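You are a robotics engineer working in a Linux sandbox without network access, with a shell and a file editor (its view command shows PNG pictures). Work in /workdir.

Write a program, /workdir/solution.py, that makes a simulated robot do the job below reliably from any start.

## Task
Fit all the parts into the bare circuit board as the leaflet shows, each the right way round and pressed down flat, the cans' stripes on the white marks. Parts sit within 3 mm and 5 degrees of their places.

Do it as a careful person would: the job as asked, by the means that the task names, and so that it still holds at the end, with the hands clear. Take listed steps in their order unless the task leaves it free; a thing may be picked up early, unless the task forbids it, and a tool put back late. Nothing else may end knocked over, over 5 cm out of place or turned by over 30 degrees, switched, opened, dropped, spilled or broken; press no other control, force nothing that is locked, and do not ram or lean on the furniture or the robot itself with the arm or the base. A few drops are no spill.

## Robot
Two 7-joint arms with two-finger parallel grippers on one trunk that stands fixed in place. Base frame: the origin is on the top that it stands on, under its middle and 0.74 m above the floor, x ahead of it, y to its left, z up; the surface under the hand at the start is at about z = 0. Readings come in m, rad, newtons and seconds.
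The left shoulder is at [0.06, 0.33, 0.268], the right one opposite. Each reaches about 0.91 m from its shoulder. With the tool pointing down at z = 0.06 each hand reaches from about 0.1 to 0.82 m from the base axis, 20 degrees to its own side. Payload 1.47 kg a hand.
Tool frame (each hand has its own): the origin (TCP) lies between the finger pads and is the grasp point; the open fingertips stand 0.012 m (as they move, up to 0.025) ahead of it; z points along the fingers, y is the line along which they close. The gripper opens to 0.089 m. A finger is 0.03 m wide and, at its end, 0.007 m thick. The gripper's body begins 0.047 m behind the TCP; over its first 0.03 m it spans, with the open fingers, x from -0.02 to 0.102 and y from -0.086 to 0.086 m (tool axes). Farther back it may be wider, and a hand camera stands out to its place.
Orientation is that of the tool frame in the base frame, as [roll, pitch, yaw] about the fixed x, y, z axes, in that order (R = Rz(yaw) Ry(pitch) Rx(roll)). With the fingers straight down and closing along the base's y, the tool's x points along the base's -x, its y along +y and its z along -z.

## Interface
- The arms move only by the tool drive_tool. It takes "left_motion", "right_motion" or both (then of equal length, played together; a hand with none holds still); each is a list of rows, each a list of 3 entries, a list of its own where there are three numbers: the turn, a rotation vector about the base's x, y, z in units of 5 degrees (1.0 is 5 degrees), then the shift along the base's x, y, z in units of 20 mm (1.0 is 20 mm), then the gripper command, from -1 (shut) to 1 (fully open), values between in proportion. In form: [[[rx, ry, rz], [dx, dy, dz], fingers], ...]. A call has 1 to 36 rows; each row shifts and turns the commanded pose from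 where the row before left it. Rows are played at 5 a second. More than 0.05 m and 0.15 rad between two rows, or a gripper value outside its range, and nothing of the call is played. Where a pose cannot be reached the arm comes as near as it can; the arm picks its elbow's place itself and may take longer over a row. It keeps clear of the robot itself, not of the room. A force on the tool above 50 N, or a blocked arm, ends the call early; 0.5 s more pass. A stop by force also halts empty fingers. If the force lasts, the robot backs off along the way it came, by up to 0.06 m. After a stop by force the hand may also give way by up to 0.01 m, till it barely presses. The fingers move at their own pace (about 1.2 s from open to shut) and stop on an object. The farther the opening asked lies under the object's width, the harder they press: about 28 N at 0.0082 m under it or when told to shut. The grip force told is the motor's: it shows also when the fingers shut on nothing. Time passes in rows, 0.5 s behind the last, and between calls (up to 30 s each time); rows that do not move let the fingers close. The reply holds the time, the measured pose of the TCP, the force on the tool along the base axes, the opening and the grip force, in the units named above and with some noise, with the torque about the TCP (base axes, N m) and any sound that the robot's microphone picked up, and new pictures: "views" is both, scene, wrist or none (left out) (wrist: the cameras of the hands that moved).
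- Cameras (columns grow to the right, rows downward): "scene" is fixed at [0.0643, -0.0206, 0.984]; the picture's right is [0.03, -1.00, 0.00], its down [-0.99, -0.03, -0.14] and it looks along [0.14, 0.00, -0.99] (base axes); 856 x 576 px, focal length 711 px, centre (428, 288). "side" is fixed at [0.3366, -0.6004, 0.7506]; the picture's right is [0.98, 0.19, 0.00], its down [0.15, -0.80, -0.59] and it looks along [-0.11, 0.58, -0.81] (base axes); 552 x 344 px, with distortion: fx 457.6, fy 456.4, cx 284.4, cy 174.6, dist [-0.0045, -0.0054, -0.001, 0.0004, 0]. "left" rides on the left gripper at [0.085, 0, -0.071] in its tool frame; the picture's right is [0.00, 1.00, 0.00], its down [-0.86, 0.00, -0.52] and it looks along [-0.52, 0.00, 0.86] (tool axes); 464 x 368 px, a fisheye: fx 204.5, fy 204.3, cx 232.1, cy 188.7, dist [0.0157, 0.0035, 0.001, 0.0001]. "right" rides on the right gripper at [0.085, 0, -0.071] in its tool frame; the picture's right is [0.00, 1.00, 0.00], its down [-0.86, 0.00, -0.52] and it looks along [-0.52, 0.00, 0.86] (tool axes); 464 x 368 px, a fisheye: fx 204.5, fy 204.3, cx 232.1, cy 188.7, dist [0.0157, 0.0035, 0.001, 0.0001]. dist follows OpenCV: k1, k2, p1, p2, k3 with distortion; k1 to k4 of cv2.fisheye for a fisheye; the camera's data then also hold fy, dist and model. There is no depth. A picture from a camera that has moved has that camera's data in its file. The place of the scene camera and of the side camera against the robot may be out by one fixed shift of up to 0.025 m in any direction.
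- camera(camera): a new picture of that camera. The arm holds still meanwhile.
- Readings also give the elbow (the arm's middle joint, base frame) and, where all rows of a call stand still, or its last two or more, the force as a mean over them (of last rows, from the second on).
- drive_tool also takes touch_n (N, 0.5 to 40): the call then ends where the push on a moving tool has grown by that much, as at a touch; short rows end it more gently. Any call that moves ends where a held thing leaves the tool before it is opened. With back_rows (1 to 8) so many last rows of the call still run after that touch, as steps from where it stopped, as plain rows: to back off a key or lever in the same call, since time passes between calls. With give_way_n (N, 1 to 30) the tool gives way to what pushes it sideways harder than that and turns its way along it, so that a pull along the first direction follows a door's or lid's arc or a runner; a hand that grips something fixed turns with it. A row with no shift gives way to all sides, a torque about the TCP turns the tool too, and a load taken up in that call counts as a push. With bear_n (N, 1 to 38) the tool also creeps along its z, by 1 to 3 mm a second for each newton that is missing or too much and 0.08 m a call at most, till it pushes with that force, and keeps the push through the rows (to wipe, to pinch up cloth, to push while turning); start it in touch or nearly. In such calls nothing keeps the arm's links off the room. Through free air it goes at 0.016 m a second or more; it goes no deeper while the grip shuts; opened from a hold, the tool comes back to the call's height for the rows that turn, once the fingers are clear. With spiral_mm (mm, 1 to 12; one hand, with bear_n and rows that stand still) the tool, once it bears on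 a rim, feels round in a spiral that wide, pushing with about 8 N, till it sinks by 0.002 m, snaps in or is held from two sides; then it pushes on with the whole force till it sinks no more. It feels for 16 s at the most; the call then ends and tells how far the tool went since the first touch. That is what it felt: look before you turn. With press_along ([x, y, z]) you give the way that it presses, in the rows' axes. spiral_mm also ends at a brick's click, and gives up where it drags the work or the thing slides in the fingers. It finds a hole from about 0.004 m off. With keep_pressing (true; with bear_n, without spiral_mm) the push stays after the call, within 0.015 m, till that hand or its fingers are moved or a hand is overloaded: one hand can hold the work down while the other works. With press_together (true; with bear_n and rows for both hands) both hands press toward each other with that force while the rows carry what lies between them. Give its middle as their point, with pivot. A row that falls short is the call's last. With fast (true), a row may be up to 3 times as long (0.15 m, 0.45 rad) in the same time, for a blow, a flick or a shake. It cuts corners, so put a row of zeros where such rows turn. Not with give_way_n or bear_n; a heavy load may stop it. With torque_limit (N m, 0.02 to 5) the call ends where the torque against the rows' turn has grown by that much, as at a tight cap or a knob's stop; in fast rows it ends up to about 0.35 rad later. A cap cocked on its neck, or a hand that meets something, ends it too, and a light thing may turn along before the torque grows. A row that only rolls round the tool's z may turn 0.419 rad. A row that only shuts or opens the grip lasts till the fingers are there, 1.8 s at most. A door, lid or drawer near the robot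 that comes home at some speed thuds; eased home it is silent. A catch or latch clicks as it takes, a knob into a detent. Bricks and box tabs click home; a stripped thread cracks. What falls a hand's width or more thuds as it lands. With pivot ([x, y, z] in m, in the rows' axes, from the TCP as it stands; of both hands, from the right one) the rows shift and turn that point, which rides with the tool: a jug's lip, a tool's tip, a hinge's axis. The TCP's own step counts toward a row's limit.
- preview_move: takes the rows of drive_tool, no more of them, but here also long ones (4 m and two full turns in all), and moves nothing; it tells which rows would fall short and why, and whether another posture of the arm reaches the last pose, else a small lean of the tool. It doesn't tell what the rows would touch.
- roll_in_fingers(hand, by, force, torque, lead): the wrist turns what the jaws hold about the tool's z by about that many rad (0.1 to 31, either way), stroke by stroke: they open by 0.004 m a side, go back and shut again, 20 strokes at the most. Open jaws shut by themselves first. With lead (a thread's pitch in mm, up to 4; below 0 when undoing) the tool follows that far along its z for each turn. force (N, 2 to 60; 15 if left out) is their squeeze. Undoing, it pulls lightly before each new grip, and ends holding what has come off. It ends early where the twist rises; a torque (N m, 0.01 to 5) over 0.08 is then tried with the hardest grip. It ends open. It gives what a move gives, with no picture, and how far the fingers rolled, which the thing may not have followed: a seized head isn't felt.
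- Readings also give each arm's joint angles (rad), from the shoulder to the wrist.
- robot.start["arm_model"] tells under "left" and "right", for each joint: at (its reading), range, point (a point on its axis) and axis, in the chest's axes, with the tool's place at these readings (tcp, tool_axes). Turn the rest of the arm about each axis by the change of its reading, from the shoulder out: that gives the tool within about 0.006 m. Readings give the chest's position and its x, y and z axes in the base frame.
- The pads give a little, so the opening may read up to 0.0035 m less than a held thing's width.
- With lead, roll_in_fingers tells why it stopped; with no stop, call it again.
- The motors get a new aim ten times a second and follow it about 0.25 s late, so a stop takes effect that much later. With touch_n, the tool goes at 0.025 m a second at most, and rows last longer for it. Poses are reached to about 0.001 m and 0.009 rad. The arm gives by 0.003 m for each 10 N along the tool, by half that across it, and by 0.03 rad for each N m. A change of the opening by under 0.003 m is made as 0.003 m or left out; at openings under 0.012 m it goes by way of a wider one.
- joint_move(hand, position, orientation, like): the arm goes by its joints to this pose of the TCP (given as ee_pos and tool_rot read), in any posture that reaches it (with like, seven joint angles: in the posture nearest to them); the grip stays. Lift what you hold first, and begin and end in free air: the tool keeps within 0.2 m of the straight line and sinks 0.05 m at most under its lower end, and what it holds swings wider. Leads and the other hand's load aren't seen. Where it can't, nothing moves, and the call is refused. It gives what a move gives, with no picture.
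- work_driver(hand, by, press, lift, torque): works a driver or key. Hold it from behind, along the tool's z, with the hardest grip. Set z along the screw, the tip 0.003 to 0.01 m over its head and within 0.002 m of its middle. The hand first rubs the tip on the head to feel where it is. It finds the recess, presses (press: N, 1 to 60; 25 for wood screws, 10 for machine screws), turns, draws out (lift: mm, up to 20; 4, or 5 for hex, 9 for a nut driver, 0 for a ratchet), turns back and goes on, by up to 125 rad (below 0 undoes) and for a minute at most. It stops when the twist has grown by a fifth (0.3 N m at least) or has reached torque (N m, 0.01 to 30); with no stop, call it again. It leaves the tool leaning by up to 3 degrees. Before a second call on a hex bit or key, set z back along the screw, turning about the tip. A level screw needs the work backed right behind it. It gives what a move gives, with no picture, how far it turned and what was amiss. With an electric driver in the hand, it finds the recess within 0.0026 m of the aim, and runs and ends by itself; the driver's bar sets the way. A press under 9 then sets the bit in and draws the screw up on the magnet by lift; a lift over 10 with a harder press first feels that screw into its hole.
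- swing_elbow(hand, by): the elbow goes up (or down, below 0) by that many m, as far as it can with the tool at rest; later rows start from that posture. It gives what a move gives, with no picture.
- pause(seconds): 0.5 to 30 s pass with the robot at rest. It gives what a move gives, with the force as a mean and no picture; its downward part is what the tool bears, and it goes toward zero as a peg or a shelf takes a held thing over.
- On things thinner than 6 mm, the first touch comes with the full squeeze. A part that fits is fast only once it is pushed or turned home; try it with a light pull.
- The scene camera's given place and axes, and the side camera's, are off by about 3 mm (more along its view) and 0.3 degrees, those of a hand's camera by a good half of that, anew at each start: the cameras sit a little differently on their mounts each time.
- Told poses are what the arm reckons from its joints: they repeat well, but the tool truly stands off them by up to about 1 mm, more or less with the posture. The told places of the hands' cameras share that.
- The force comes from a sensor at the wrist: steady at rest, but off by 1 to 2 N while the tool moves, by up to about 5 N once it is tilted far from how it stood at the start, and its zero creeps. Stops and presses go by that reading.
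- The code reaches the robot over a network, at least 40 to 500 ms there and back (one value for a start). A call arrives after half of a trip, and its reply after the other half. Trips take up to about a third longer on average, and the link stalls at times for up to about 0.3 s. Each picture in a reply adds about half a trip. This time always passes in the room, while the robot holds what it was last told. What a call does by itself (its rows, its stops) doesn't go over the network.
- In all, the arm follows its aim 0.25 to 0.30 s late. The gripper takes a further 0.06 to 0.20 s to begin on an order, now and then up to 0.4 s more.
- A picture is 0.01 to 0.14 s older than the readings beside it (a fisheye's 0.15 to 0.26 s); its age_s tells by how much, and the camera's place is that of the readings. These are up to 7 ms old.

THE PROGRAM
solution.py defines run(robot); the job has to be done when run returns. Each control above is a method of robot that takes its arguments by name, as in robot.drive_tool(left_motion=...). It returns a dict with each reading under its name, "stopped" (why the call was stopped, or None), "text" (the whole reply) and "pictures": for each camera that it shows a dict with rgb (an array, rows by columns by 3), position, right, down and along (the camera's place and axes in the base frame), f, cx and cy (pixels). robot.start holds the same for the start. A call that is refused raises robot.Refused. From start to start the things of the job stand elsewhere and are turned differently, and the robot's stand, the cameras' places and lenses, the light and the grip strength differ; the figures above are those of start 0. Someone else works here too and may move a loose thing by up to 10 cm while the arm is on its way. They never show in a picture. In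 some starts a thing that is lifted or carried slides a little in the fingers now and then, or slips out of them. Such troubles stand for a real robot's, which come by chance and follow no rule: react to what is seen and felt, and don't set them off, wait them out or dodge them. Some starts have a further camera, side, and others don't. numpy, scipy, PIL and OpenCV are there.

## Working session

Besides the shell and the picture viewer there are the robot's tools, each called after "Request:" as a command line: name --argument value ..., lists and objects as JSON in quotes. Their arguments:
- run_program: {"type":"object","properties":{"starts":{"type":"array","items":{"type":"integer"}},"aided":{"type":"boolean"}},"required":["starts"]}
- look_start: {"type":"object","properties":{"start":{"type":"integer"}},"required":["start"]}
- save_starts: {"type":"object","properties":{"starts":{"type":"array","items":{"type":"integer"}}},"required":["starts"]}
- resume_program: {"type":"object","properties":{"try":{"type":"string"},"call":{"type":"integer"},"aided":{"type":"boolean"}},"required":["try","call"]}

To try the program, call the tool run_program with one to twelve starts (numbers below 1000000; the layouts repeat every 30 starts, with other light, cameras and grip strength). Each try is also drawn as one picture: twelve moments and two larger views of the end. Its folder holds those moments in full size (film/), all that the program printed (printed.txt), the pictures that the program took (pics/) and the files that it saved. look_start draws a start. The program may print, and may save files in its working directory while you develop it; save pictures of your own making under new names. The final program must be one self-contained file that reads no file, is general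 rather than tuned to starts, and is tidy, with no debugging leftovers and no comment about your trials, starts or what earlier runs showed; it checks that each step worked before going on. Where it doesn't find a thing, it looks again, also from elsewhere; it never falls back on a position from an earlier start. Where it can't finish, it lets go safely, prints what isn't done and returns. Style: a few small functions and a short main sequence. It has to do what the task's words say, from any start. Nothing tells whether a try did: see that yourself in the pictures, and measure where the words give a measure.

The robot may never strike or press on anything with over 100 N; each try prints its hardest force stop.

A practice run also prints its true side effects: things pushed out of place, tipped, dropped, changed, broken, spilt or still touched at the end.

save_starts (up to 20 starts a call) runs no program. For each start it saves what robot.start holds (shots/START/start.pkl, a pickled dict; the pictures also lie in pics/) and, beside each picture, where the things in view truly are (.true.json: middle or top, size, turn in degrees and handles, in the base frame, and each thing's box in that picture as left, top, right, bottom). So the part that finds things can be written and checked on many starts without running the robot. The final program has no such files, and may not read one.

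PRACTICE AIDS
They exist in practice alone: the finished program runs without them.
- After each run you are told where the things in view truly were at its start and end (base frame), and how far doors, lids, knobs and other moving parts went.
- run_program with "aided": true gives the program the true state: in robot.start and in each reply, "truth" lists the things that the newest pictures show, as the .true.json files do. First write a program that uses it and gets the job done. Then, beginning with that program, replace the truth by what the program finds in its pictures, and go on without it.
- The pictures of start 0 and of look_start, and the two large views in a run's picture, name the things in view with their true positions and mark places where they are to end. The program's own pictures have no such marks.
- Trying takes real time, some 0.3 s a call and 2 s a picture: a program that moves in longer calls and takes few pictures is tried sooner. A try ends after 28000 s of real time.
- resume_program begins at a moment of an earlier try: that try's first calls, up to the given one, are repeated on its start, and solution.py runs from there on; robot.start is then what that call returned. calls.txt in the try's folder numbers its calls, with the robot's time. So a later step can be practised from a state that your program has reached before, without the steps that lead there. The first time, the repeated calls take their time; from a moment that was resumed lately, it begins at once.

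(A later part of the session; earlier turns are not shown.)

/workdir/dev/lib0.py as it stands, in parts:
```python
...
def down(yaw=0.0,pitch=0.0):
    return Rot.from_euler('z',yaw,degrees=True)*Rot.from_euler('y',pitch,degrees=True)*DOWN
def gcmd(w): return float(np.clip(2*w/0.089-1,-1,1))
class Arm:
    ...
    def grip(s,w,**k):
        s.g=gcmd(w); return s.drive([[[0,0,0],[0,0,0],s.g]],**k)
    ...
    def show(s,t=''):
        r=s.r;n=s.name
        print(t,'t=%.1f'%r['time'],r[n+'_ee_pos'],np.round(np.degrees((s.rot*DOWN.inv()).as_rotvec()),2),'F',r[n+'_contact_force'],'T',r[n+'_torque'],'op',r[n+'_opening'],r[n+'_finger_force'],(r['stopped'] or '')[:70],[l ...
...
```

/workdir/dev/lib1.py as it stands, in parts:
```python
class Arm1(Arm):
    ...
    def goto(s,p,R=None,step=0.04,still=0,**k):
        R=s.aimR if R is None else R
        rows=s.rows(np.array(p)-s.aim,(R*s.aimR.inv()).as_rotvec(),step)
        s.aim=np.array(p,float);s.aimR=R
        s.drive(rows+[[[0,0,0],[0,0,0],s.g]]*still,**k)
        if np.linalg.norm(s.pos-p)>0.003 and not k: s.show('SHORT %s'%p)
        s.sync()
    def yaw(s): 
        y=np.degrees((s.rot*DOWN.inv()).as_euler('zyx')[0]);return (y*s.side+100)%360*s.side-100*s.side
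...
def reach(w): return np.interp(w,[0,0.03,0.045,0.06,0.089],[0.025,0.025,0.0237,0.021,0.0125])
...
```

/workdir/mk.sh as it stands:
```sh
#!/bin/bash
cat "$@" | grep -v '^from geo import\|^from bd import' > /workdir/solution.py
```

Request:
run_program --starts '[0,10,11,12,13,14,15,16,17,18,19,30]' --aided true

```text
start 0: the program ran to its end; ended at 764 s after 489 calls; force stops 0; side effects: none; picture: runs/015_start0/film.png
truly, at the start (base frame, m): round buzzer middle [0.198, 0.163, 0.016], turned -90.0 degrees; blue relay middle [0.198, -0.223, 0.019], turned -90.0 degrees; green terminal connector middle [0.198, 0.287, 0.02], turned -90.0 degrees; small transformer middle [0.198, 0.225, 0.02], turned -90.0 degrees; red film capacitor middle [0.198, -0.285, 0.021], turned -90.0 degrees; red film capacitor middle [0.198, -0.347, 0.021], turned -90.0 degrees; orange blade fuse middle [0.26, 0.287, 0.017], turned -90.0 degrees; orange blade fuse middle [0.26, 0.225, 0.017], turned -90.0 degrees; black can capacitor middle [0.322, 0.287, 0.024], turned -90.0 degrees; black can capacitor middle [0.322, 0.225, 0.024], turned -90.0 degrees; black can capacitor middle [0.26, 0.163, 0.024], turned -90.0 degrees; green control card middle [0.259, -0.223, 0.025], turned -90.0 degrees; heat sink middle [0.323, -0.232, 0.03], turned -90.0 degrees; heat sink middle [0.323, -0.338, 0.03], turned -90.0 degrees; copper ring inductor middle [0.26, -0.291, 0.03], turned -90.0 degrees; brown can capacitor middle [0.26, -0.347, 0.031], turned -90.0 degrees
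truly, at the end (base frame, m): round buzzer middle [0.211, 0.162, 0.02], turned -91.0 degrees; blue relay middle [0.198, -0.223, 0.019], turned -90.0 degrees; green terminal connector middle [0.198, 0.287, 0.02], turned -90.0 degrees; small transformer middle [0.198, 0.225, 0.02], turned -90.0 degrees; red film capacitor middle [0.198, -0.285, 0.021], turned -90.0 degrees; red film capacitor middle [0.198, -0.347, 0.021], turned -90.0 degrees; orange blade fuse middle [0.26, 0.286, 0.017], turned -90.0 degrees; orange blade fuse middle [0.26, 0.224, 0.017], turned -90.0 degrees; black can capacitor middle [0.3, 0.101, 0.008], turned 99.0 degrees; black can capacitor middle [0.322, 0.225, 0.024], turned -88.0 degrees; black can capacitor middle [0.26, 0.162, 0.024], turned -90.0 degrees; green control card middle [0.26, -0.223, 0.025], turned -91.0 degrees; heat sink middle [0.323, -0.233, 0.03], turned -90.0 degrees; heat sink middle [0.323, -0.338, 0.03], turned -90.0 degrees; copper ring inductor middle [0.26, -0.291, 0.03], turned -90.0 degrees; brown can capacitor middle [0.239, -0.22, 0.026], turned 149.0 degrees
31 #1 buzzer across t24 d[0.3 0.1 0.8] yaw18 tilt1 op11.5 | #2 small tr up t53 d[-0.1 -0.2 -1.8] yaw0 tilt0 op18.9 | #5 black can across t117 d[-0.4 -0.7  0.9] yaw9 tilt0 op15.5 | #8 buzzer across t187 d[-0.2  0.2  0.5] yaw-24 tilt0 op12.0 | #8 buzzer up t193 d[-0.4  0.2  0. ] yaw-2 tilt0 op12.0 | #14 black can back t339 d[-36.7  -9.4 -75.4] yaw0 tilt0 op0.0 | away:black can | #25 brown can back t607 d[-18.8  67.7 -68.4] yaw239 tilt90 op0.0 | away:card | away:brown can | away:card | #31 inductor across t741 d[ 0.3 -0.4 -1.8] yaw0 tilt0 op14.7 | away:brown can

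start 10: the program ran to its end; ended at 843 s after 539 calls; force stops 0; side effects: none; picture: runs/015_start10/film.png
truly, at the start (base frame, m): round buzzer middle [0.198, 0.163, 0.016], turned -90.0 degrees; blue relay middle [0.198, -0.223, 0.019], turned -90.0 degrees; green terminal connector middle [0.198, 0.287, 0.02], turned -90.0 degrees; small transformer middle [0.198, 0.225, 0.02], turned -90.0 degrees; red film capacitor middle [0.198, -0.285, 0.021], turned -90.0 degrees; red film capacitor middle [0.198, -0.347, 0.021], turned -90.0 degrees; orange blade fuse middle [0.26, 0.287, 0.017], turned -90.0 degrees; orange blade fuse middle [0.26, 0.225, 0.017], turned -90.0 degrees; black can capacitor middle [0.322, 0.287, 0.024], turned -90.0 degrees; black can capacitor middle [0.322, 0.225, 0.024], turned -90.0 degrees; black can capacitor middle [0.26, 0.163, 0.024], turned -90.0 degrees; green control card middle [0.259, -0.223, 0.025], turned -90.0 degrees; heat sink middle [0.323, -0.232, 0.03], turned -90.0 degrees; heat sink middle [0.323, -0.338, 0.03], turned -90.0 degrees; copper ring inductor middle [0.26, -0.291, 0.03], turned -90.0 degrees; brown can capacitor middle [0.26, -0.347, 0.031], turned -90.0 degrees
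truly, at the end (base frame, m): round buzzer middle [0.21, 0.164, 0.02], turned -91.0 degrees; blue relay middle [0.198, -0.224, 0.019], turned -90.0 degrees; green terminal connector middle [0.198, 0.287, 0.02], turned -90.0 degrees; small transformer middle [0.198, 0.224, 0.02], turned -90.0 degrees; red film capacitor middle [0.198, -0.285, 0.021], turned -90.0 degrees; red film capacitor middle [0.198, -0.347, 0.021], turned -90.0 degrees; orange blade fuse middle [0.26, 0.287, 0.017], turned -90.0 degrees; orange blade fuse middle [0.26, 0.225, 0.017], turned -90.0 degrees; black can capacitor middle [0.322, 0.287, 0.024], turned -90.0 degrees; black can capacitor middle [0.322, 0.205, 0.022], turned 180.0 degrees; black can capacitor middle [0.26, 0.162, 0.024], turned -90.0 degrees; green control card middle [0.259, -0.223, 0.025], turned -90.0 degrees; heat sink middle [0.323, -0.233, 0.03], turned -90.0 degrees; heat sink middle [0.323, -0.338, 0.03], turned -90.0 degrees; copper ring inductor middle [0.26, -0.291, 0.03], turned -90.0 degrees; brown can capacitor middle [0.26, -0.347, 0.031], turned -90.0 degrees
35 away:black can

start 11: the program ran to its end; ended at 688 s after 440 calls; force stops 0; side effects: none; picture: runs/015_start11/film.png
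truly, at the start (base frame, m): round buzzer middle [0.198, 0.163, 0.016], turned -90.0 degrees; blue relay middle [0.198, -0.223, 0.019], turned -90.0 degrees; green terminal connector middle [0.198, 0.287, 0.02], turned -90.0 degrees; small transformer middle [0.198, 0.225, 0.02], turned -90.0 degrees; red film capacitor middle [0.198, -0.285, 0.021], turned -90.0 degrees; red film capacitor middle [0.198, -0.347, 0.021], turned -90.0 degrees; orange blade fuse middle [0.26, 0.287, 0.017], turned -90.0 degrees; orange blade fuse middle [0.26, 0.225, 0.017], turned -90.0 degrees; black can capacitor middle [0.322, 0.287, 0.024], turned -90.0 degrees; black can capacitor middle [0.322, 0.225, 0.024], turned -90.0 degrees; black can capacitor middle [0.26, 0.163, 0.024], turned -90.0 degrees; green control card middle [0.259, -0.223, 0.025], turned -90.0 degrees; heat sink middle [0.323, -0.232, 0.03], turned -90.0 degrees; heat sink middle [0.323, -0.338, 0.03], turned -90.0 degrees; copper ring inductor middle [0.26, -0.291, 0.03], turned -90.0 degrees; brown can capacitor middle [0.26, -0.347, 0.031], turned -90.0 degrees
truly, at the end (base frame, m): round buzzer middle [0.197, 0.163, 0.016], turned -90.0 degrees; blue relay middle [0.197, -0.223, 0.019], turned -90.0 degrees; green terminal connector middle [0.198, 0.287, 0.02], turned -90.0 degrees; small transformer middle [0.243, -0.055, 0.03], turned -117.0 degrees; red film capacitor middle [0.198, -0.285, 0.021], turned -90.0 degrees; red film capacitor middle [0.198, -0.347, 0.021], turned -90.0 degrees; orange blade fuse middle [0.26, 0.287, 0.017], turned -90.0 degrees; orange blade fuse middle [0.26, 0.225, 0.017], turned -90.0 degrees; black can capacitor middle [0.322, 0.286, 0.024], turned -90.0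 degrees; black can capacitor middle [0.322, 0.225, 0.024], turned -87.0 degrees; black can capacitor middle [0.259, 0.162, 0.024], turned -90.0 degrees; green control card middle [0.242, -0.223, 0.017], turned -92.0 degrees; heat sink middle [0.295, -0.246, 0.022], turned -81.0 degrees; heat sink middle [0.323, -0.338, 0.03], turned -90.0 degrees; copper ring inductor middle [0.26, -0.292, 0.03], turned -90.0 degrees; brown can capacitor middle [0.261, -0.408, 0.023], turned 90.0 degrees
29 #2 small tr down t48 d[ -1.    0.4 -12.9] yaw0 tilt0 op0.0 | #3 fuse down t62 d[-0.2  0.4  2.6] yaw0 tilt2 op19.2 | #6 fuse back t142 d[-0.1 -0.4  1.7] yaw0 tilt2 op19.2 | away:small tr | #11 black can over t265 d[-0.9  0.6  0.9] yaw18 tilt0 op15.6 | away:small tr | #22 heat sink lift t532 d[-28.9 -14.7 -73.5] yaw6 tilt107 op32.4 | #25 relay out t592 d[  2.5   4.3 -16.9] yaw0 tilt0 op0.0 | away:card | away:heat sink | #28 relay out t650 d[ -0.9  -0.3 -12.8] yaw0 tilt0 op0.0 | away:card | away:heat sink | away:brown can

start 12: the program ran to its end; ended at 709 s after 487 calls; force stops 0; side effects: none; picture: runs/015_start12/film.png
truly, at the start (base frame, m): round buzzer middle [0.198, 0.163, 0.016], turned -90.0 degrees; blue relay middle [0.198, -0.223, 0.019], turned -90.0 degrees; green terminal connector middle [0.198, 0.287, 0.02], turned -90.0 degrees; small transformer middle [0.198, 0.225, 0.02], turned -90.0 degrees; red film capacitor middle [0.198, -0.285, 0.021], turned -90.0 degrees; red film capacitor middle [0.198, -0.347, 0.021], turned -90.0 degrees; orange blade fuse middle [0.26, 0.287, 0.017], turned -90.0 degrees; orange blade fuse middle [0.26, 0.225, 0.017], turned -90.0 degrees; black can capacitor middle [0.322, 0.287, 0.024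], turned -90.0 degrees; black can capacitor middle [0.322, 0.225, 0.024], turned -90.0 degrees; black can capacitor middle [0.26, 0.163, 0.024], turned -90.0 degrees; green control card middle [0.259, -0.223, 0.025], turned -90.0 degrees; heat sink middle [0.323, -0.232, 0.03], turned -90.0 degrees; heat sink middle [0.323, -0.338, 0.03], turned -90.0 degrees; copper ring inductor middle [0.26, -0.291, 0.03], turned -90.0 degrees; brown can capacitor middle [0.26, -0.347, 0.031], turned -90.0 degrees
truly, at the end (base frame, m): round buzzer middle [0.198, 0.164, 0.016], turned -90.0 degrees; blue relay middle [0.198, -0.224, 0.019], turned -90.0 degrees; green terminal connector middle [0.198, 0.287, 0.02], turned -90.0 degrees; small transformer middle [0.199, 0.226, 0.02], turned -90.0 degrees; red film capacitor middle [0.198, -0.285, 0.021], turned -90.0 degrees; red film capacitor middle [0.198, -0.347, 0.021], turned -90.0 degrees; orange blade fuse middle [0.272, 0.289, 0.016], turned -90.0 degrees; orange blade fuse middle [0.26, 0.224, 0.017], turned -90.0 degrees; black can capacitor middle [0.322, 0.287, 0.024], turned -90.0 degrees; black can capacitor middle [0.324, 0.248, 0.022], turned 0.0 degrees; black can capacitor middle [0.26, 0.163, 0.024], turned -90.0 degrees; green control card middle [0.242, -0.223, 0.017], turned -91.0 degrees; heat sink middle [0.323, -0.232, 0.03], turned -90.0 degrees; heat sink middle [0.323, -0.338, 0.03], turned -90.0 degrees; copper ring inductor middle [0.26, -0.291, 0.03], turned -90.0 degrees; brown can capacitor middle [0.26, -0.347, 0.031], turned -90.0 degrees
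31 away:black can | away:black can | away:fuse | away:card | away:card

start 13: the program ran to its end; ended at 940 s after 499 calls; force stops 0; side effects: none; picture: runs/015_start13/film.png
truly, at the start (base frame, m): round buzzer middle [0.198, 0.163, 0.016], turned -90.0 degrees; blue relay middle [0.198, -0.223, 0.019], turned -90.0 degrees; green terminal connector middle [0.198, 0.287, 0.02], turned -90.0 degrees; small transformer middle [0.198, 0.225, 0.02], turned -90.0 degrees; red film capacitor middle [0.198, -0.285, 0.021], turned -90.0 degrees; red film capacitor middle [0.198, -0.347, 0.021], turned -90.0 degrees; orange blade fuse middle [0.26, 0.287, 0.017], turned -90.0 degrees; orange blade fuse middle [0.26, 0.225, 0.017], turned -90.0 degrees; black can capacitor middle [0.322, 0.287, 0.024], turned -90.0 degrees; black can capacitor middle [0.322, 0.225, 0.024], turned -90.0 degrees; black can capacitor middle [0.26, 0.163, 0.024], turned -90.0 degrees; green control card middle [0.259, -0.223, 0.025], turned -90.0 degrees; heat sink middle [0.323, -0.232, 0.03], turned -90.0 degrees; heat sink middle [0.323, -0.338, 0.03], turned -90.0 degrees; copper ring inductor middle [0.26, -0.291, 0.03], turned -90.0 degrees; brown can capacitor middle [0.26, -0.347, 0.031], turned -90.0 degrees
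truly, at the end (base frame, m): round buzzer middle [0.198, 0.163, 0.016], turned -90.0 degrees; blue relay middle [0.198, -0.223, 0.019], turned -90.0 degrees; green terminal connector middle [0.198, 0.287, 0.02], turned -90.0 degrees; small transformer middle [0.199, 0.227, 0.026], turned -90.0 degrees; red film capacitor middle [0.198, -0.285, 0.021], turned -90.0 degrees; red film capacitor middle [0.198, -0.347, 0.021], turned -90.0 degrees; orange blade fuse middle [0.272, 0.289, 0.016], turned -91.0 degrees; orange blade fuse middle [0.26, 0.225, 0.017], turned -90.0 degrees; black can capacitor middle [0.322, 0.287, 0.024], turned -90.0 degrees; black can capacitor middle [0.324, 0.205, 0.022], turned 0.0 degrees; black can capacitor middle [0.261, 0.163, 0.024], turned -90.0 degrees; green control card middle [0.242, -0.222, 0.017], turned -92.0 degrees; heat sink middle [0.323, -0.232, 0.03], turned -90.0 degrees; heat sink middle [0.323, -0.338, 0.03], turned -90.0 degrees; copper ring inductor middle [0.26, -0.291, 0.03], turned -90.0 degrees; brown can capacitor middle [0.26, -0.347, 0.031], turned -90.0 degrees
33 away:small tr | away:black can | #25 relay out t719 d[ -0.2   1.1 -12.5] yaw0 tilt0 op0.0 | #30 relay out t842 d[  0.2   0.1 -12.2] yaw0 tilt0 op0.0 | away:card

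start 14: the program ran to its end; ended at 700 s after 474 calls; force stops 0; side effects: none; picture: runs/015_start14/film.png
truly, at the start (base frame, m): round buzzer middle [0.198, 0.163, 0.016], turned -90.0 degrees; blue relay middle [0.198, -0.223, 0.019], turned -90.0 degrees; green terminal connector middle [0.198, 0.287, 0.02], turned -90.0 degrees; small transformer middle [0.198, 0.225, 0.02], turned -90.0 degrees; red film capacitor middle [0.198, -0.285, 0.021], turned -90.0 degrees; red film capacitor middle [0.198, -0.347, 0.021], turned -90.0 degrees; orange blade fuse middle [0.26, 0.287, 0.017], turned -90.0 degrees; orange blade fuse middle [0.26, 0.225, 0.017], turned -90.0 degrees; black can capacitor middle [0.322, 0.287, 0.024], turned -90.0 degrees; black can capacitor middle [0.322, 0.225, 0.024], turned -90.0 degrees; black can capacitor middle [0.26, 0.163, 0.024], turned -90.0 degrees; green control card middle [0.259, -0.223, 0.025], turned -90.0 degrees; heat sink middle [0.323, -0.232, 0.03], turned -90.0 degrees; heat sink middle [0.323, -0.338, 0.03], turned -90.0 degrees; copper ring inductor middle [0.26, -0.291, 0.03], turned -90.0 degrees; brown can capacitor middle [0.26, -0.347, 0.031], turned -90.0 degrees
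truly, at the end (base frame, m): round buzzer middle [0.198, 0.164, 0.016], turned -86.0 degrees; blue relay middle [0.197, -0.225, 0.025], turned -90.0 degrees; green terminal connector middle [0.198, 0.287, 0.02], turned -90.0 degrees; small transformer middle [0.198, 0.225, 0.02], turned -90.0 degrees; red film capacitor middle [0.198, -0.285, 0.021], turned -90.0 degrees; red film capacitor middle [0.198, -0.347, 0.021], turned -90.0 degrees; orange blade fuse middle [0.261, 0.286, 0.017], turned -90.0 degrees; orange blade fuse middle [0.26, 0.225, 0.017], turned -90.0 degrees; black can capacitor middle [0.323, 0.31, 0.022], turned 92.0 degrees; black can capacitor middle [0.323, 0.248, 0.022], turned 179.0 degrees; black can capacitor middle [0.26, 0.163, 0.024], turned -90.0 degrees; green control card middle [0.258, -0.223, 0.025], turned -90.0 degrees; heat sink middle [0.347, -0.232, 0.022], turned -90.0 degrees; heat sink middle [0.323, -0.338, 0.03], turned -90.0 degrees; copper ring inductor middle [0.245, 0.031, 0.032], turned 60.0 degrees; brown can capacitor middle [0.262, -0.41, 0.023], turned 90.0 degrees
30 #1 buzzer back t30 d[ 0.3 -0.2  0.4] yaw-28 tilt0 op12.1 | #5 black can back t121 d[ 0.  -0.4  0.1] yaw-8 tilt0 op15.6 | #9 small tr across t203 d[ 0.7  0.2 -2.5] yaw0 tilt0 op18.9 | away:black can | away:black can | #21 card back t493 d[-0.4  0.2 -4.4] yaw0 tilt0 op39.9 | #21 card over t494 d[  0.    0.1 -13. ] yaw0 tilt1 op36.7 | #23 inductor across t529 d[ -3.7  62.8 -65.7] yaw111 tilt93 op0.0 | away:heat sink | away:inductor | away:heat sink | away:inductor

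start 15: the program ran to its end; ended at 756 s after 488 calls; force stops 0; side effects: none; picture: runs/015_start15/film.png
truly, at the start (base frame, m): round buzzer middle [0.198, 0.163, 0.016], turned -90.0 degrees; blue relay middle [0.198, -0.223, 0.019], turned -90.0 degrees; green terminal connector middle [0.198, 0.287, 0.02], turned -90.0 degrees; small transformer middle [0.198, 0.225, 0.02], turned -90.0 degrees; red film capacitor middle [0.198, -0.285, 0.021], turned -90.0 degrees; red film capacitor middle [0.198, -0.347, 0.021], turned -90.0 degrees; orange blade fuse middle [0.26, 0.287, 0.017], turned -90.0 degrees; orange blade fuse middle [0.26, 0.225, 0.017], turned -90.0 degrees; black can capacitor middle [0.322, 0.287, 0.024], turned -90.0 degrees; black can capacitor middle [0.322, 0.225, 0.024], turned -90.0 degrees; black can capacitor middle [0.26, 0.163, 0.024], turned -90.0 degrees; green control card middle [0.259, -0.223, 0.025], turned -90.0 degrees; heat sink middle [0.323, -0.232, 0.03], turned -90.0 degrees; heat sink middle [0.323, -0.338, 0.03], turned -90.0 degrees; copper ring inductor middle [0.26, -0.291, 0.03], turned -90.0 degrees; brown can capacitor middle [0.26, -0.347, 0.031], turned -90.0 degrees
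truly, at the end (base frame, m): round buzzer middle [0.198, 0.163, 0.016], turned -90.0 degrees; blue relay middle [0.198, -0.222, 0.019], turned -90.0 degrees; green terminal connector middle [0.198, 0.287, 0.02], turned -90.0 degrees; small transformer middle [0.215, 0.116, 0.01], turned -120.0 degrees; red film capacitor middle [0.198, -0.285, 0.021], turned -90.0 degrees; red film capacitor middle [0.198, -0.347, 0.021], turned -90.0 degrees; orange blade fuse middle [0.262, 0.288, 0.024], turned -90.0 degrees; orange blade fuse middle [0.26, 0.224, 0.017], turned -90.0 degrees; black can capacitor middle [0.322, 0.31, 0.022], turned 57.0 degrees; black can capacitor middle [0.323, 0.224, 0.024], turned -90.0 degrees; black can capacitor middle [0.261, 0.163, 0.024], turned -90.0 degrees; green control card middle [0.259, -0.223, 0.025], turned -90.0 degrees; heat sink middle [0.348, -0.221, 0.022], turned -90.0 degrees; heat sink middle [0.323, -0.338, 0.03], turned -90.0 degrees; copper ring inductor middle [0.26, -0.292, 0.03], turned -90.0 degrees; brown can capacitor middle [0.26, -0.347, 0.031], turned -90.0 degrees
32 #2 small tr back t56 d[  15.3 -100.2  -90.9] yaw240 tilt90 op0.0 | away:small tr | away:small tr | away:fuse | #26 heat sink across t621 d[ 57.8 -81.5 -74.8] yaw0 tilt90 op0.4 | #29 relay out t675 d[ -0.4   0.1 -12.9] yaw0 tilt0 op0.0 | away:heat sink | #31 inductor back t719 d[ 0.2 -0.2 -3. ] yaw0 tilt0 op14.8

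start 16: the program ran to its end; ended at 811 s after 500 calls; force stops 0; side effects: none; picture: runs/015_start16/film.png
truly, at the start (base frame, m): round buzzer middle [0.198, 0.163, 0.016], turned -90.0 degrees; blue relay middle [0.198, -0.223, 0.019], turned -90.0 degrees; green terminal connector middle [0.198, 0.287, 0.02], turned -90.0 degrees; small transformer middle [0.198, 0.225, 0.02], turned -90.0 degrees; red film capacitor middle [0.198, -0.285, 0.021], turned -90.0 degrees; red film capacitor middle [0.198, -0.347, 0.021], turned -90.0 degrees; orange blade fuse middle [0.26, 0.287, 0.017], turned -90.0 degrees; orange blade fuse middle [0.26, 0.225, 0.017], turned -90.0 degrees; black can capacitor middle [0.322, 0.287, 0.024], turned -90.0 degrees; black can capacitor middle [0.322, 0.225, 0.024], turned -90.0 degrees; black can capacitor middle [0.26, 0.163, 0.024], turned -90.0 degrees; green control card middle [0.259, -0.223, 0.025], turned -90.0 degrees; heat sink middle [0.323, -0.232, 0.03], turned -90.0 degrees; heat sink middle [0.323, -0.338, 0.03], turned -90.0 degrees; copper ring inductor middle [0.26, -0.291, 0.03], turned -90.0 degrees; brown can capacitor middle [0.26, -0.347, 0.031], turned -90.0 degrees
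truly, at the end (base frame, m): round buzzer middle [0.188, 0.163, 0.02], turned -90.0 degrees; blue relay middle [0.198, -0.222, 0.019], turned -90.0 degrees; green terminal connector middle [0.198, 0.287, 0.02], turned -90.0 degrees; small transformer middle [0.198, 0.225, 0.02], turned -90.0 degrees; red film capacitor middle [0.198, -0.285, 0.021], turned -90.0 degrees; red film capacitor middle [0.198, -0.347, 0.021], turned -90.0 degrees; orange blade fuse middle [0.26, 0.287, 0.017], turned -90.0 degrees; orange blade fuse middle [0.26, 0.225, 0.017], turned -90.0 degrees; black can capacitor middle [0.322, 0.287, 0.024], turned -90.0 degrees; black can capacitor middle [0.323, 0.225, 0.024], turned -90.0 degrees; black can capacitor middle [0.259, 0.144, 0.022], turned 93.0 degrees; green control card middle [0.258, -0.223, 0.025], turned -90.0 degrees; heat sink middle [0.323, -0.234, 0.036], turned -90.0 degrees; heat sink middle [0.323, -0.338, 0.03], turned -90.0 degrees; copper ring inductor middle [0.26, -0.291, 0.03], turned -90.0 degrees; brown can capacitor middle [0.26, -0.348, 0.031], turned -90.0 degrees
32 away:buzzer | away:black can | away:heat sink | away:heat sink

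start 17: the program ran to its end; ended at 842 s after 500 calls; force stops 0; side effects: none; picture: runs/015_start17/film.png
truly, at the start (base frame, m): round buzzer middle [0.198, 0.163, 0.016], turned -90.0 degrees; blue relay middle [0.198, -0.223, 0.019], turned -90.0 degrees; green terminal connector middle [0.198, 0.287, 0.02], turned -90.0 degrees; small transformer middle [0.198, 0.225, 0.02], turned -90.0 degrees; red film capacitor middle [0.198, -0.285, 0.021], turned -90.0 degrees; red film capacitor middle [0.198, -0.347, 0.021], turned -90.0 degrees; orange blade fuse middle [0.26, 0.287, 0.017], turned -90.0 degrees; orange blade fuse middle [0.26, 0.225, 0.017], turned -90.0 degrees; black can capacitor middle [0.322, 0.287, 0.024], turned -90.0 degrees; black can capacitor middle [0.322, 0.225, 0.024], turned -90.0 degrees; black can capacitor middle [0.26, 0.163, 0.024], turned -90.0 degrees; green control card middle [0.259, -0.223, 0.025], turned -90.0 degrees; heat sink middle [0.323, -0.232, 0.03], turned -90.0 degrees; heat sink middle [0.323, -0.338, 0.03], turned -90.0 degrees; copper ring inductor middle [0.26, -0.291, 0.03], turned -90.0 degrees; brown can capacitor middle [0.26, -0.347, 0.031], turned -90.0 degrees
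truly, at the end (base frame, m): round buzzer middle [0.197, 0.163, 0.016], turned -90.0 degrees; blue relay middle [0.197, -0.222, 0.019], turned -90.0 degrees; green terminal connector middle [0.198, 0.287, 0.02], turned -90.0 degrees; small transformer middle [0.198, 0.225, 0.02], turned -90.0 degrees; red film capacitor middle [0.198, -0.285, 0.021], turned -90.0 degrees; red film capacitor middle [0.198, -0.347, 0.021], turned -90.0 degrees; orange blade fuse middle [0.26, 0.287, 0.017], turned -90.0 degrees; orange blade fuse middle [0.26, 0.224, 0.017], turned -90.0 degrees; black can capacitor middle [0.322, 0.287, 0.024], turned -90.0 degrees; black can capacitor middle [0.322, 0.224, 0.024], turned -90.0 degrees; black can capacitor middle [0.26, 0.163, 0.024], turned -90.0 degrees; green control card middle [0.259, -0.223, 0.025], turned -90.0 degrees; heat sink middle [0.323, -0.232, 0.03], turned -90.0 degrees; heat sink middle [0.323, -0.338, 0.03], turned -90.0 degrees; copper ring inductor middle [0.26, -0.266, 0.022], turned 90.0 degrees; brown can capacitor middle [0.259, -0.368, 0.027], turned 45.0 degrees
32 away:inductor | away:brown can | away:inductor | away:brown can

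start 18: the program ran to its end; ended at 843 s after 525 calls; force stops 0; side effects: none; picture: runs/015_start18/film.png
truly, at the start (base frame, m): round buzzer middle [0.198, 0.163, 0.016], turned -90.0 degrees; blue relay middle [0.198, -0.223, 0.019], turned -90.0 degrees; green terminal connector middle [0.198, 0.287, 0.02], turned -90.0 degrees; small transformer middle [0.198, 0.225, 0.02], turned -90.0 degrees; red film capacitor middle [0.198, -0.285, 0.021], turned -90.0 degrees; red film capacitor middle [0.198, -0.347, 0.021], turned -90.0 degrees; orange blade fuse middle [0.26, 0.287, 0.017], turned -90.0 degrees; orange blade fuse middle [0.26, 0.225, 0.017], turned -90.0 degrees; black can capacitor middle [0.322, 0.287, 0.024], turned -90.0 degrees; black can capacitor middle [0.322, 0.225, 0.024], turned -90.0 degrees; black can capacitor middle [0.26, 0.163, 0.024], turned -90.0 degrees; green control card middle [0.259, -0.223, 0.025], turned -90.0 degrees; heat sink middle [0.323, -0.232, 0.03], turned -90.0 degrees; heat sink middle [0.323, -0.338, 0.03], turned -90.0 degrees; copper ring inductor middle [0.26, -0.291, 0.03], turned -90.0 degrees; brown can capacitor middle [0.26, -0.347, 0.031], turned -90.0 degrees
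truly, at the end (base frame, m): round buzzer middle [0.199, 0.163, 0.016], turned -90.0 degrees; blue relay middle [0.197, -0.223, 0.019], turned -90.0 degrees; green terminal connector middle [0.198, 0.287, 0.02], turned -90.0 degrees; small transformer middle [0.199, 0.224, 0.02], turned -90.0 degrees; red film capacitor middle [0.198, -0.285, 0.021], turned -90.0 degrees; red film capacitor middle [0.198, -0.347, 0.021], turned -90.0 degrees; orange blade fuse middle [0.262, 0.288, 0.024], turned -90.0 degrees; orange blade fuse middle [0.26, 0.225, 0.017], turned -90.0 degrees; black can capacitor middle [0.322, 0.287, 0.024], turned -82.0 degrees; black can capacitor middle [0.322, 0.225, 0.024], turned -90.0 degrees; black can capacitor middle [0.258, 0.144, 0.022], turned 3.0 degrees; green control card middle [0.259, -0.223, 0.025], turned -90.0 degrees; heat sink middle [0.323, -0.233, 0.03], turned -90.0 degrees; heat sink middle [0.323, -0.338, 0.03], turned -90.0 degrees; copper ring inductor middle [0.255, 0.013, 0.028], turned 46.0 degrees; brown can capacitor middle [0.26, -0.348, 0.031], turned -90.0 degrees
34 #4 black can lift t95 d[-0.2 -0.6  0.4] yaw-21 tilt0 op15.6 | #5 black can back t131 d[ 0.  -0.6  0.1] yaw-13 tilt0 op15.6 | #11 black can across t272 d[-0.5 -0.1  0.6] yaw21 tilt0 op15.6 | away:black can | #20 black can back t506 d[-0.6 -0.2  0.9] yaw-22 tilt0 op15.6 | #29 inductor across t716 d[  4.4  41.3 -69.5] yaw14 tilt88 op0.0 | away:inductor

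start 19: the program ran to its end; ended at 1030 s after 552 calls; force stops 0; side effects: none; picture: runs/015_start19/film.png
truly, at the start (base frame, m): round buzzer middle [0.198, 0.163, 0.016], turned -90.0 degrees; blue relay middle [0.198, -0.223, 0.019], turned -90.0 degrees; green terminal connector middle [0.198, 0.287, 0.02], turned -90.0 degrees; small transformer middle [0.198, 0.225, 0.02], turned -90.0 degrees; red film capacitor middle [0.198, -0.285, 0.021], turned -90.0 degrees; red film capacitor middle [0.198, -0.347, 0.021], turned -90.0 degrees; orange blade fuse middle [0.26, 0.287, 0.017], turned -90.0 degrees; orange blade fuse middle [0.26, 0.225, 0.017], turned -90.0 degrees; black can capacitor middle [0.322, 0.287, 0.024], turned -90.0 degrees; black can capacitor middle [0.322, 0.225, 0.024], turned -90.0 degrees; black can capacitor middle [0.26, 0.163, 0.024], turned -90.0 degrees; green control card middle [0.259, -0.223, 0.025], turned -90.0 degrees; heat sink middle [0.323, -0.232, 0.03], turned -90.0 degrees; heat sink middle [0.323, -0.338, 0.03], turned -90.0 degrees; copper ring inductor middle [0.26, -0.291, 0.03], turned -90.0 degrees; brown can capacitor middle [0.26, -0.347, 0.031], turned -90.0 degrees
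truly, at the end (base frame, m): round buzzer middle [0.198, 0.163, 0.016], turned -90.0 degrees; blue relay middle [0.198, -0.223, 0.019], turned -90.0 degrees; green terminal connector middle [0.198, 0.287, 0.02], turned -90.0 degrees; small transformer middle [0.198, 0.225, 0.02], turned -90.0 degrees; red film capacitor middle [0.198, -0.285, 0.021], turned -90.0 degrees; red film capacitor middle [0.198, -0.347, 0.021], turned -90.0 degrees; orange blade fuse middle [0.259, 0.287, 0.017], turned -90.0 degrees; orange blade fuse middle [0.26, 0.226, 0.017], turned -90.0 degrees; black can capacitor middle [0.322, 0.309, 0.022], turned 106.0 degrees; black can capacitor middle [0.322, 0.225, 0.024], turned -90.0 degrees; black can capacitor middle [0.261, 0.163, 0.024], turned -90.0 degrees; green control card middle [0.259, -0.223, 0.025], turned -90.0 degrees; heat sink middle [0.322, -0.232, 0.03], turned -90.0 degrees; heat sink middle [0.323, -0.338, 0.03], turned -90.0 degrees; copper ring inductor middle [0.26, -0.291, 0.03], turned -90.0 degrees; brown can capacitor middle [0.261, -0.346, 0.031], turned -90.0 degrees
36

start 30: the program ran to its end; ended at 845 s after 527 calls; force stops 0; side effects: none; picture: runs/015_start30/film.png
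truly, at the start (base frame, m): round buzzer middle [0.198, 0.163, 0.016], turned -90.0 degrees; blue relay middle [0.198, -0.223, 0.019], turned -90.0 degrees; green terminal connector middle [0.198, 0.287, 0.02], turned -90.0 degrees; small transformer middle [0.198, 0.225, 0.02], turned -90.0 degrees; red film capacitor middle [0.198, -0.285, 0.021], turned -90.0 degrees; red film capacitor middle [0.198, -0.347, 0.021], turned -90.0 degrees; orange blade fuse middle [0.26, 0.287, 0.017], turned -90.0 degrees; orange blade fuse middle [0.26, 0.225, 0.017], turned -90.0 degrees; black can capacitor middle [0.322, 0.287, 0.024], turned -90.0 degrees; black can capacitor middle [0.322, 0.225, 0.024], turned -90.0 degrees; black can capacitor middle [0.26, 0.163, 0.024], turned -90.0 degrees; green control card middle [0.259, -0.223, 0.025], turned -90.0 degrees; heat sink middle [0.323, -0.232, 0.03], turned -90.0 degrees; heat sink middle [0.323, -0.338, 0.03], turned -90.0 degrees; copper ring inductor middle [0.26, -0.291, 0.03], turned -90.0 degrees; brown can capacitor middle [0.26, -0.347, 0.031], turned -90.0 degrees
truly, at the end (base frame, m): round buzzer middle [0.198, 0.163, 0.016], turned -90.0 degrees; blue relay middle [0.199, -0.223, 0.019], turned -90.0 degrees; green terminal connector middle [0.198, 0.287, 0.02], turned -90.0 degrees; small transformer middle [0.198, 0.225, 0.02], turned -89.0 degrees; red film capacitor middle [0.198, -0.285, 0.021], turned -90.0 degrees; red film capacitor middle [0.198, -0.347, 0.021], turned -90.0 degrees; orange blade fuse middle [0.251, 0.288, 0.016], turned -92.0 degrees; orange blade fuse middle [0.261, 0.227, 0.024], turned -90.0 degrees; black can capacitor middle [0.322, 0.286, 0.024], turned -90.0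 degrees; black can capacitor middle [0.323, 0.225, 0.024], turned -90.0 degrees; black can capacitor middle [0.26, 0.163, 0.024], turned -90.0 degrees; green control card middle [0.258, -0.223, 0.025], turned -90.0 degrees; heat sink middle [0.323, -0.232, 0.03], turned -90.0 degrees; heat sink middle [0.323, -0.338, 0.03], turned -90.0 degrees; copper ring inductor middle [0.26, -0.291, 0.03], turned -90.0 degrees; brown can capacitor middle [0.26, -0.347, 0.031], turned -90.0 degrees
34 away:fuse | away:fuse | #19 black can back t468 d[ 0.1 -0.7 -2.3] yaw0 tilt0 op16.1
```

```bash
cd /workdir
python - <<'EOF'
import pickle,json
s=pickle.load(open('shots/0/start.pkl','rb'))
for a in('left','right'):
    m=s['arm_model'][a]
    print(a,type(m),m.keys() if isinstance(m,dict) else '')
    print(json.dumps(m,default=lambda x:list(x))[:1500])
print(s.keys())
EOF
grep -h SHORT runs/014_start5/trace.txt | head -3; python - <<'EOF'
import pickle,numpy as np
L=pickle.load(open('/workdir/runs/014_start5/log.pkl','rb'))
i=[k for k,r in enumerate(L) if r.get('tag')==('C6','above')][0]
for r in L[i-3:i+4]:
    if 'left_ee_pos' in r: print(r['left_ee_pos'],r['left_joint angles'],r['left_elbow'],r['right_elbow'],[l for l in r['text'].split('\n') if not l.startswith(('time','left_','right_','chest'))])
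EOF
```

```text
left <class 'dict'> dict_keys(['at', 'range', 'point', 'axis', 'slides', 'tcp', 'tool_axes'])
{"at": [0.66113, -0.36233, -0.28187, 2.2438, -0.1042, 1.24878, -2.71189], "range": [[-3.05433, 3.05433], [-2.02458, 2.05949], [-3.05433, 3.05433], [-0.05236, 3.15905], [-3.05433, 3.05433], [-1.65806, 3.10669], [-3.05433, 3.05433]], "point": [[0.06, 0.33, 0.0], [0.06, 0.33, 0.0], [-0.022, 0.3938, 0.274], [0.0242, 0.3763, 0.2919], [0.3451, 0.2381, 0.2566], [0.3451, 0.2381, 0.2566], [0.4142, 0.2065, 0.1595]], "axis": [[0.0, 0.0, -1.0], [0.614, 0.7893, 0.0], [0.2797, -0.2176, -0.9351], [0.3845, 0.9179, -0.0986], [-0.8623, 0.3952, 0.3166], [0.4167, 0.9091, 0.0001], [0.0001, -0.0002, 1.0]], "slides": [false, false, false, false, false, false, false], "tcp": [0.4142, 0.2065, 0.0097], "tool_axes": [[-1.0, 0.0001, 0.0001], [0.0001, 1.0, 0.0002], [-0.0001, 0.0002, -1.0]]}
right <class 'dict'> dict_keys(['at', 'range', 'point', 'axis', 'slides', 'tcp', 'tool_axes'])
{"at": [0.73094, -0.13195, -0.22951, 2.09073, -0.03264, 1.17949, -2.6262], "range": [[-3.05433, 3.05433], [-2.02458, 2.05949], [-3.05433, 3.05433], [-0.05236, 3.15905], [-3.05433, 3.05433], [-1.65806, 3.10669], [-3.05433, 3.05433]], "point": [[0.06, -0.33, 0.0], [0.06, -0.33, 0.0], [0.0313, -0.3557, 0.2905], [0.077, -0.3308, 0.2972], [0.3794, -0.1623, 0.2382], [0.3794, -0.1623, 0.2382], [0.4455, -0.1248, 0.1413]], "axis": [[0.0, 0.0, 1.0], [-0.6675, 0.7446, 0.0], [-0.098, -0.0879, 0.9913], [-0.4821, 0.8756, 0.03], [0.8043, 0.4558, -0.3813], [-0.4932, 0.8699, -0.0003], [0.0003, -0.0001, -1.0]], "slides": [false, false, false, false, false, false, false], "tcp": [0.4456, -0.1249, -0.0085], "tool_axes": [[-1.0, -0.0003, -0.0003], [-0.0003, 1.0, -0.0001], [0.0003, -0.0001, -1.0]]}
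dict_keys(['stopped', 'text', 'time', 'left_ee_pos', 'left_tool_rot', 'left_contact_force', 'left_torque', 'left_opening', 'left_finger_force', 'left_joint angles', 'left_elbow', 'right_ee_pos', 'right_tool_rot', 'right_contact_force', 'right_torque', 'right_opening', 'right_finger_force', 'right_joint angles', 'right_elbow', 'chest position', 'chest axes', 'pictures', 'arm_model'])
SHORT [0.2 0.3 0.1] [0.2 0.3 0.1] None
SHORT [ 0.2 -0.3  0.1] [ 0.2 -0.3  0.1] None
SHORT [ 0.2 -0.3  0.1] [ 0.2 -0.3  0.1] None
[0.2264, -0.0769, 0.0508] [1.775, 0.255, -0.579, 2.353, 0.25, 0.588, 1.0] [0.0649, 0.21, 0.541] [-0.083, -0.5049, 0.4618] ["left joints allow a turn about the tool's z of: [4.189, -2.443]"]
[0.227, -0.0766, 0.1256] [1.81, 0.058, -0.63, 2.304, 0.042, 0.794, 1.15] [0.076, 0.2649, 0.558] [-0.083, -0.5049, 0.4618] ["left joints allow a turn about the tool's z of: [4.189, -1.92]"]
[0.1756, -0.2776, 0.1068] [1.733, 0.675, -0.459, 1.511, 0.325, 1.035, 1.194] [0.0471, 0.1091, 0.4668] [-0.083, -0.5049, 0.4618] ['left hand out of reach, approached as far as the arm can: row 6 (row 6: the arm would meet the other arm; short by 0.033 m and 0.0 rad)', "left joints allow a turn about the tool's z of: [0.524, 0.0]"]
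[0.1761, -0.28, 0.107] [1.728, 0.684, -0.456, 1.497, 0.326, 1.04, 1.194] [0.0479, 0.1069, 0.465] [-0.083, -0.5049, 0.4618] ['left hand out of reach, approached as far as the arm can: row 1 (row 1: the arm would meet the other arm; short by 0.033 m and 0.0 rad)', "left joints allow a turn about the tool's z of: [0.524, 0.0]"]
[0.1762, -0.28, 0.1069] [1.728, 0.684, -0.456, 1.497, 0.326, 1.038, 1.194] [0.0479, 0.1069, 0.465] [-0.083, -0.5049, 0.4618] ['left hand out of reach, approached as far as the arm can: row 1 (row 1: the arm would meet the other arm; short by 0.019 m and 0.0 rad)', "left joints allow a turn about the tool's z of: [0.524, 0.0]"]
[0.1762, -0.28, 0.1069] [1.728, 0.684, -0.456, 1.497, 0.326, 1.038, 1.194] [0.0479, 0.1069, 0.465] [-0.083, -0.5049, 0.4618] ["left joints allow a turn about the tool's z of: [0.698, 0.0]"]
```

```bash
cd /workdir; cat > dev/e12.py <<'EOF'
def run(robot):
    log=[];out=open('trace.txt','w')
    def P(*a): print(*a,file=out,flush=True)
    np.set_printoptions(precision=3,suppress=True,linewidth=200)
    L=Arm1(robot,'left',log);R=Arm1(robot,'right',log)
    def txt(r): return [l[:260] for l in r['text'].split('\n') if not l.startswith(('time','left_','right_','chest'))]
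    for A in (L,R): A.show=lambda t,A=A:P(A.name,t,A.pos,A.r[A.name+'_joint angles'],A.r['stopped'],txt(A.r))
    Z=np.array([0,0,1.0]);rx=lambda a:Rot.from_euler('x',a,degrees=True)
    def park(A):
        A.goto([0.33,A.side*0.25,0.30],down());A.goto([0.33,A.side*0.55,0.30],down(A.side*45))
    def snap(A,tag,B=None):
        r=A.snap(tag);r['arm']=A.name;r['read']={k:v for k,v in log[-2].items() if k not in('pictures','truth','text')} if 'left_ee_pos' in log[-2] else log[-2]['read']
    def spin(A,y):
        y0=A.yaw() if not hasattr(A,'yy') else A.yy
        for t in np.linspace(y0,y,1+int(np.ceil(abs(y-y0)/100)))[1:]: A.goto(A.aim,down(t))
        A.yy=y
    try:
        H=np.array([0.28,0,0.20])
        L.goto([0.30,0.17,0.27],down());R.goto([0.30,-0.17,0.27],down())
        spin(L,270);RA=rx(-45)*down(270);zA=RA.apply(Z);L.g=gcmd(0.016)
        L.goto(H-0.020*zA,RA);L.show('A at V')
        R.g=gcmd(0.024)
        for y in (0,-90,-180,-270):
            spin(R,y);RB=rx(45)*down(y);zB=RB.apply(Z)
            R.goto(H-0.10*zB,RB);R.show('B pre %d'%y);snap(R,('pre',y));snap(L,('pre',y))
            R.goto(H-0.055*zB,step=0.01);R.show('B mid');snap(R,('mid',y));snap(L,('mid',y))
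            R.goto(H-0.042*zB,step=0.002,touch_n=5);R.aim=R.pos;R.show('B near %s'%((R.pos-H)@zB));snap(R,('near',y));snap(L,('near',y))
            R.goto(H-0.030*zB,step=0.002,touch_n=5);R.aim=R.pos;R.show('B touch %s'%((R.pos-H)@zB))
            R.goto(H-0.10*zB);R.goto([0.30,-0.17,0.27],down(y))
        L.goto([0.30,0.17,0.27],down(270));spin(L,90);spin(R,0)
        Pp=np.array([0.30,0,0.24])
        for V,Hd,parts in ((L,R,[(None,0,0,0),('T2',(.198,.225),19,9),('F1',(.26,.225),19,6),('C1',(.26,.163),16,16),('T1',(.322,.16),42,30),('BZ',(.198,.163),12,4)]),(R,L,[('K1',(.198,-.223),19,8),('U1',(.2595,-.223),40,21),('Q1',(.3225,-.232),56,28),('L1',(.26,-.291),16,24)])):
            RV=rx(-90*V.side)*down(90*V.side)
            for k,p,w,tip in parts:
                if k:
                    V.goto([0.33,V.side*0.3,0.30],down(90*V.side));V.goto([0.33,V.side*0.55,0.33])
                    w/=1000;p=np.array([*p,0]);Hd.g=gcmd(w+0.012);Hd.goto([0.3,0,0.14],down());Hd.goto(p+0.12*Z);Hd.goto(p+(0.014+tip/1000+reach(w))*Z,step=0.02);Hd.grip(0);Hd.goto(Hd.aim+0.012*Z,step=0.006);Hd.goto(p+0.14*Z);Hd.goto([0.3,0,0.14])
                else: Hd.grip(0.03)
                Hd.goto(Pp+0.028*Z,down())
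                V.g=1.0;V.goto([0.30,V.side*0.25,0.22],down(90*V.side));V.goto([0.30,V.side*0.12,0.155],RV);V.goto(Pp-0.085*Z+RV.apply(Z)*0.015);V.show('viewer')
                for y in (0,45,90,180,270) if k else (0,90):
                    spin(Hd,y*Hd.side);snap(V,(k,y*Hd.side))
                if not k:
                    for w in (0,0.016,0.056):
                        Hd.grip(w);snap(V,('open',w))
                V.goto([0.30,V.side*0.12,0.155]);V.goto([0.30,V.side*0.25,0.22],down(90*V.side));spin(Hd,0)
                if k: Hd.goto([0.33,Hd.side*0.48,0.2]);Hd.goto([0.33,Hd.side*0.48,0.08]);Hd.grip(0.08);Hd.goto([0.33,Hd.side*0.3,0.25])
            V.yy=90*V.side;spin(V,0);Hd.goto([0.33,Hd.side*0.3,0.30]);spin(Hd,90*Hd.side)
    finally:
      pickle.dump([r for r in log if r.get('tag')],open('log.pkl','wb'))
EOF
./mk.sh dev/lib0.py dev/model0.py dev/lib1.py dev/e12.py; python -c "import solution"
```

```text
(no output)
```

Request:
run_program --starts '[4]' --aided true

```text
start 4: the program ran to its end; ended at 764 s after 366 calls; force stops 0; side effects: none; picture: runs/016_start4/film.png
truly, at the start (base frame, m): round buzzer middle [0.198, 0.163, 0.016], turned -90.0 degrees; blue relay middle [0.198, -0.223, 0.019], turned -90.0 degrees; green terminal connector middle [0.198, 0.287, 0.02], turned -90.0 degrees; small transformer middle [0.198, 0.225, 0.02], turned -90.0 degrees; red film capacitor middle [0.198, -0.285, 0.021], turned -90.0 degrees; red film capacitor middle [0.198, -0.347, 0.021], turned -90.0 degrees; orange blade fuse middle [0.26, 0.287, 0.017], turned -90.0 degrees; orange blade fuse middle [0.26, 0.225, 0.017], turned -90.0 degrees; black can capacitor middle [0.322, 0.287, 0.024], turned -90.0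 degrees; black can capacitor middle [0.322, 0.225, 0.024], turned -90.0 degrees; black can capacitor middle [0.26, 0.163, 0.024], turned -90.0 degrees; green control card middle [0.259, -0.223, 0.025], turned -90.0 degrees; heat sink middle [0.323, -0.232, 0.03], turned -90.0 degrees; heat sink middle [0.323, -0.338, 0.03], turned -90.0 degrees; copper ring inductor middle [0.26, -0.291, 0.03], turned -90.0 degrees; brown can capacitor middle [0.26, -0.347, 0.031], turned -90.0 degrees
truly, at the end (base frame, m): round buzzer middle [0.33, -0.522, 0.006], turned -175.0 degrees; blue relay middle [0.329, 0.503, 0.01], turned -83.0 degrees; green terminal connector middle [0.198, 0.287, 0.02], turned -90.0 degrees; small transformer middle [0.325, -0.502, 0.01], turned -89.0 degrees; red film capacitor middle [0.198, -0.285, 0.021], turned -90.0 degrees; red film capacitor middle [0.198, -0.347, 0.021], turned -90.0 degrees; orange blade fuse middle [0.26, 0.287, 0.017], turned -90.0 degrees; orange blade fuse middle [0.319, -0.479, 0.002], turned -87.0 degrees; black can capacitor middle [0.322, 0.287, 0.024], turned -90.0 degrees; black can capacitor middle [0.322, 0.225, 0.024], turned -90.0 degrees; black can capacitor middle [0.303, -0.506, 0.008], turned 124.0 degrees; green control card middle [0.31, 0.487, 0.003], turned -64.0 degrees; heat sink middle [0.358, 0.49, 0.008], turned -96.0 degrees; heat sink middle [0.323, -0.338, 0.03], turned -90.0 degrees; copper ring inductor middle [0.245, 0.487, 0.018], turned -86.0 degrees; brown can capacitor middle [0.26, -0.347, 0.031], turned -90.0 degrees
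```

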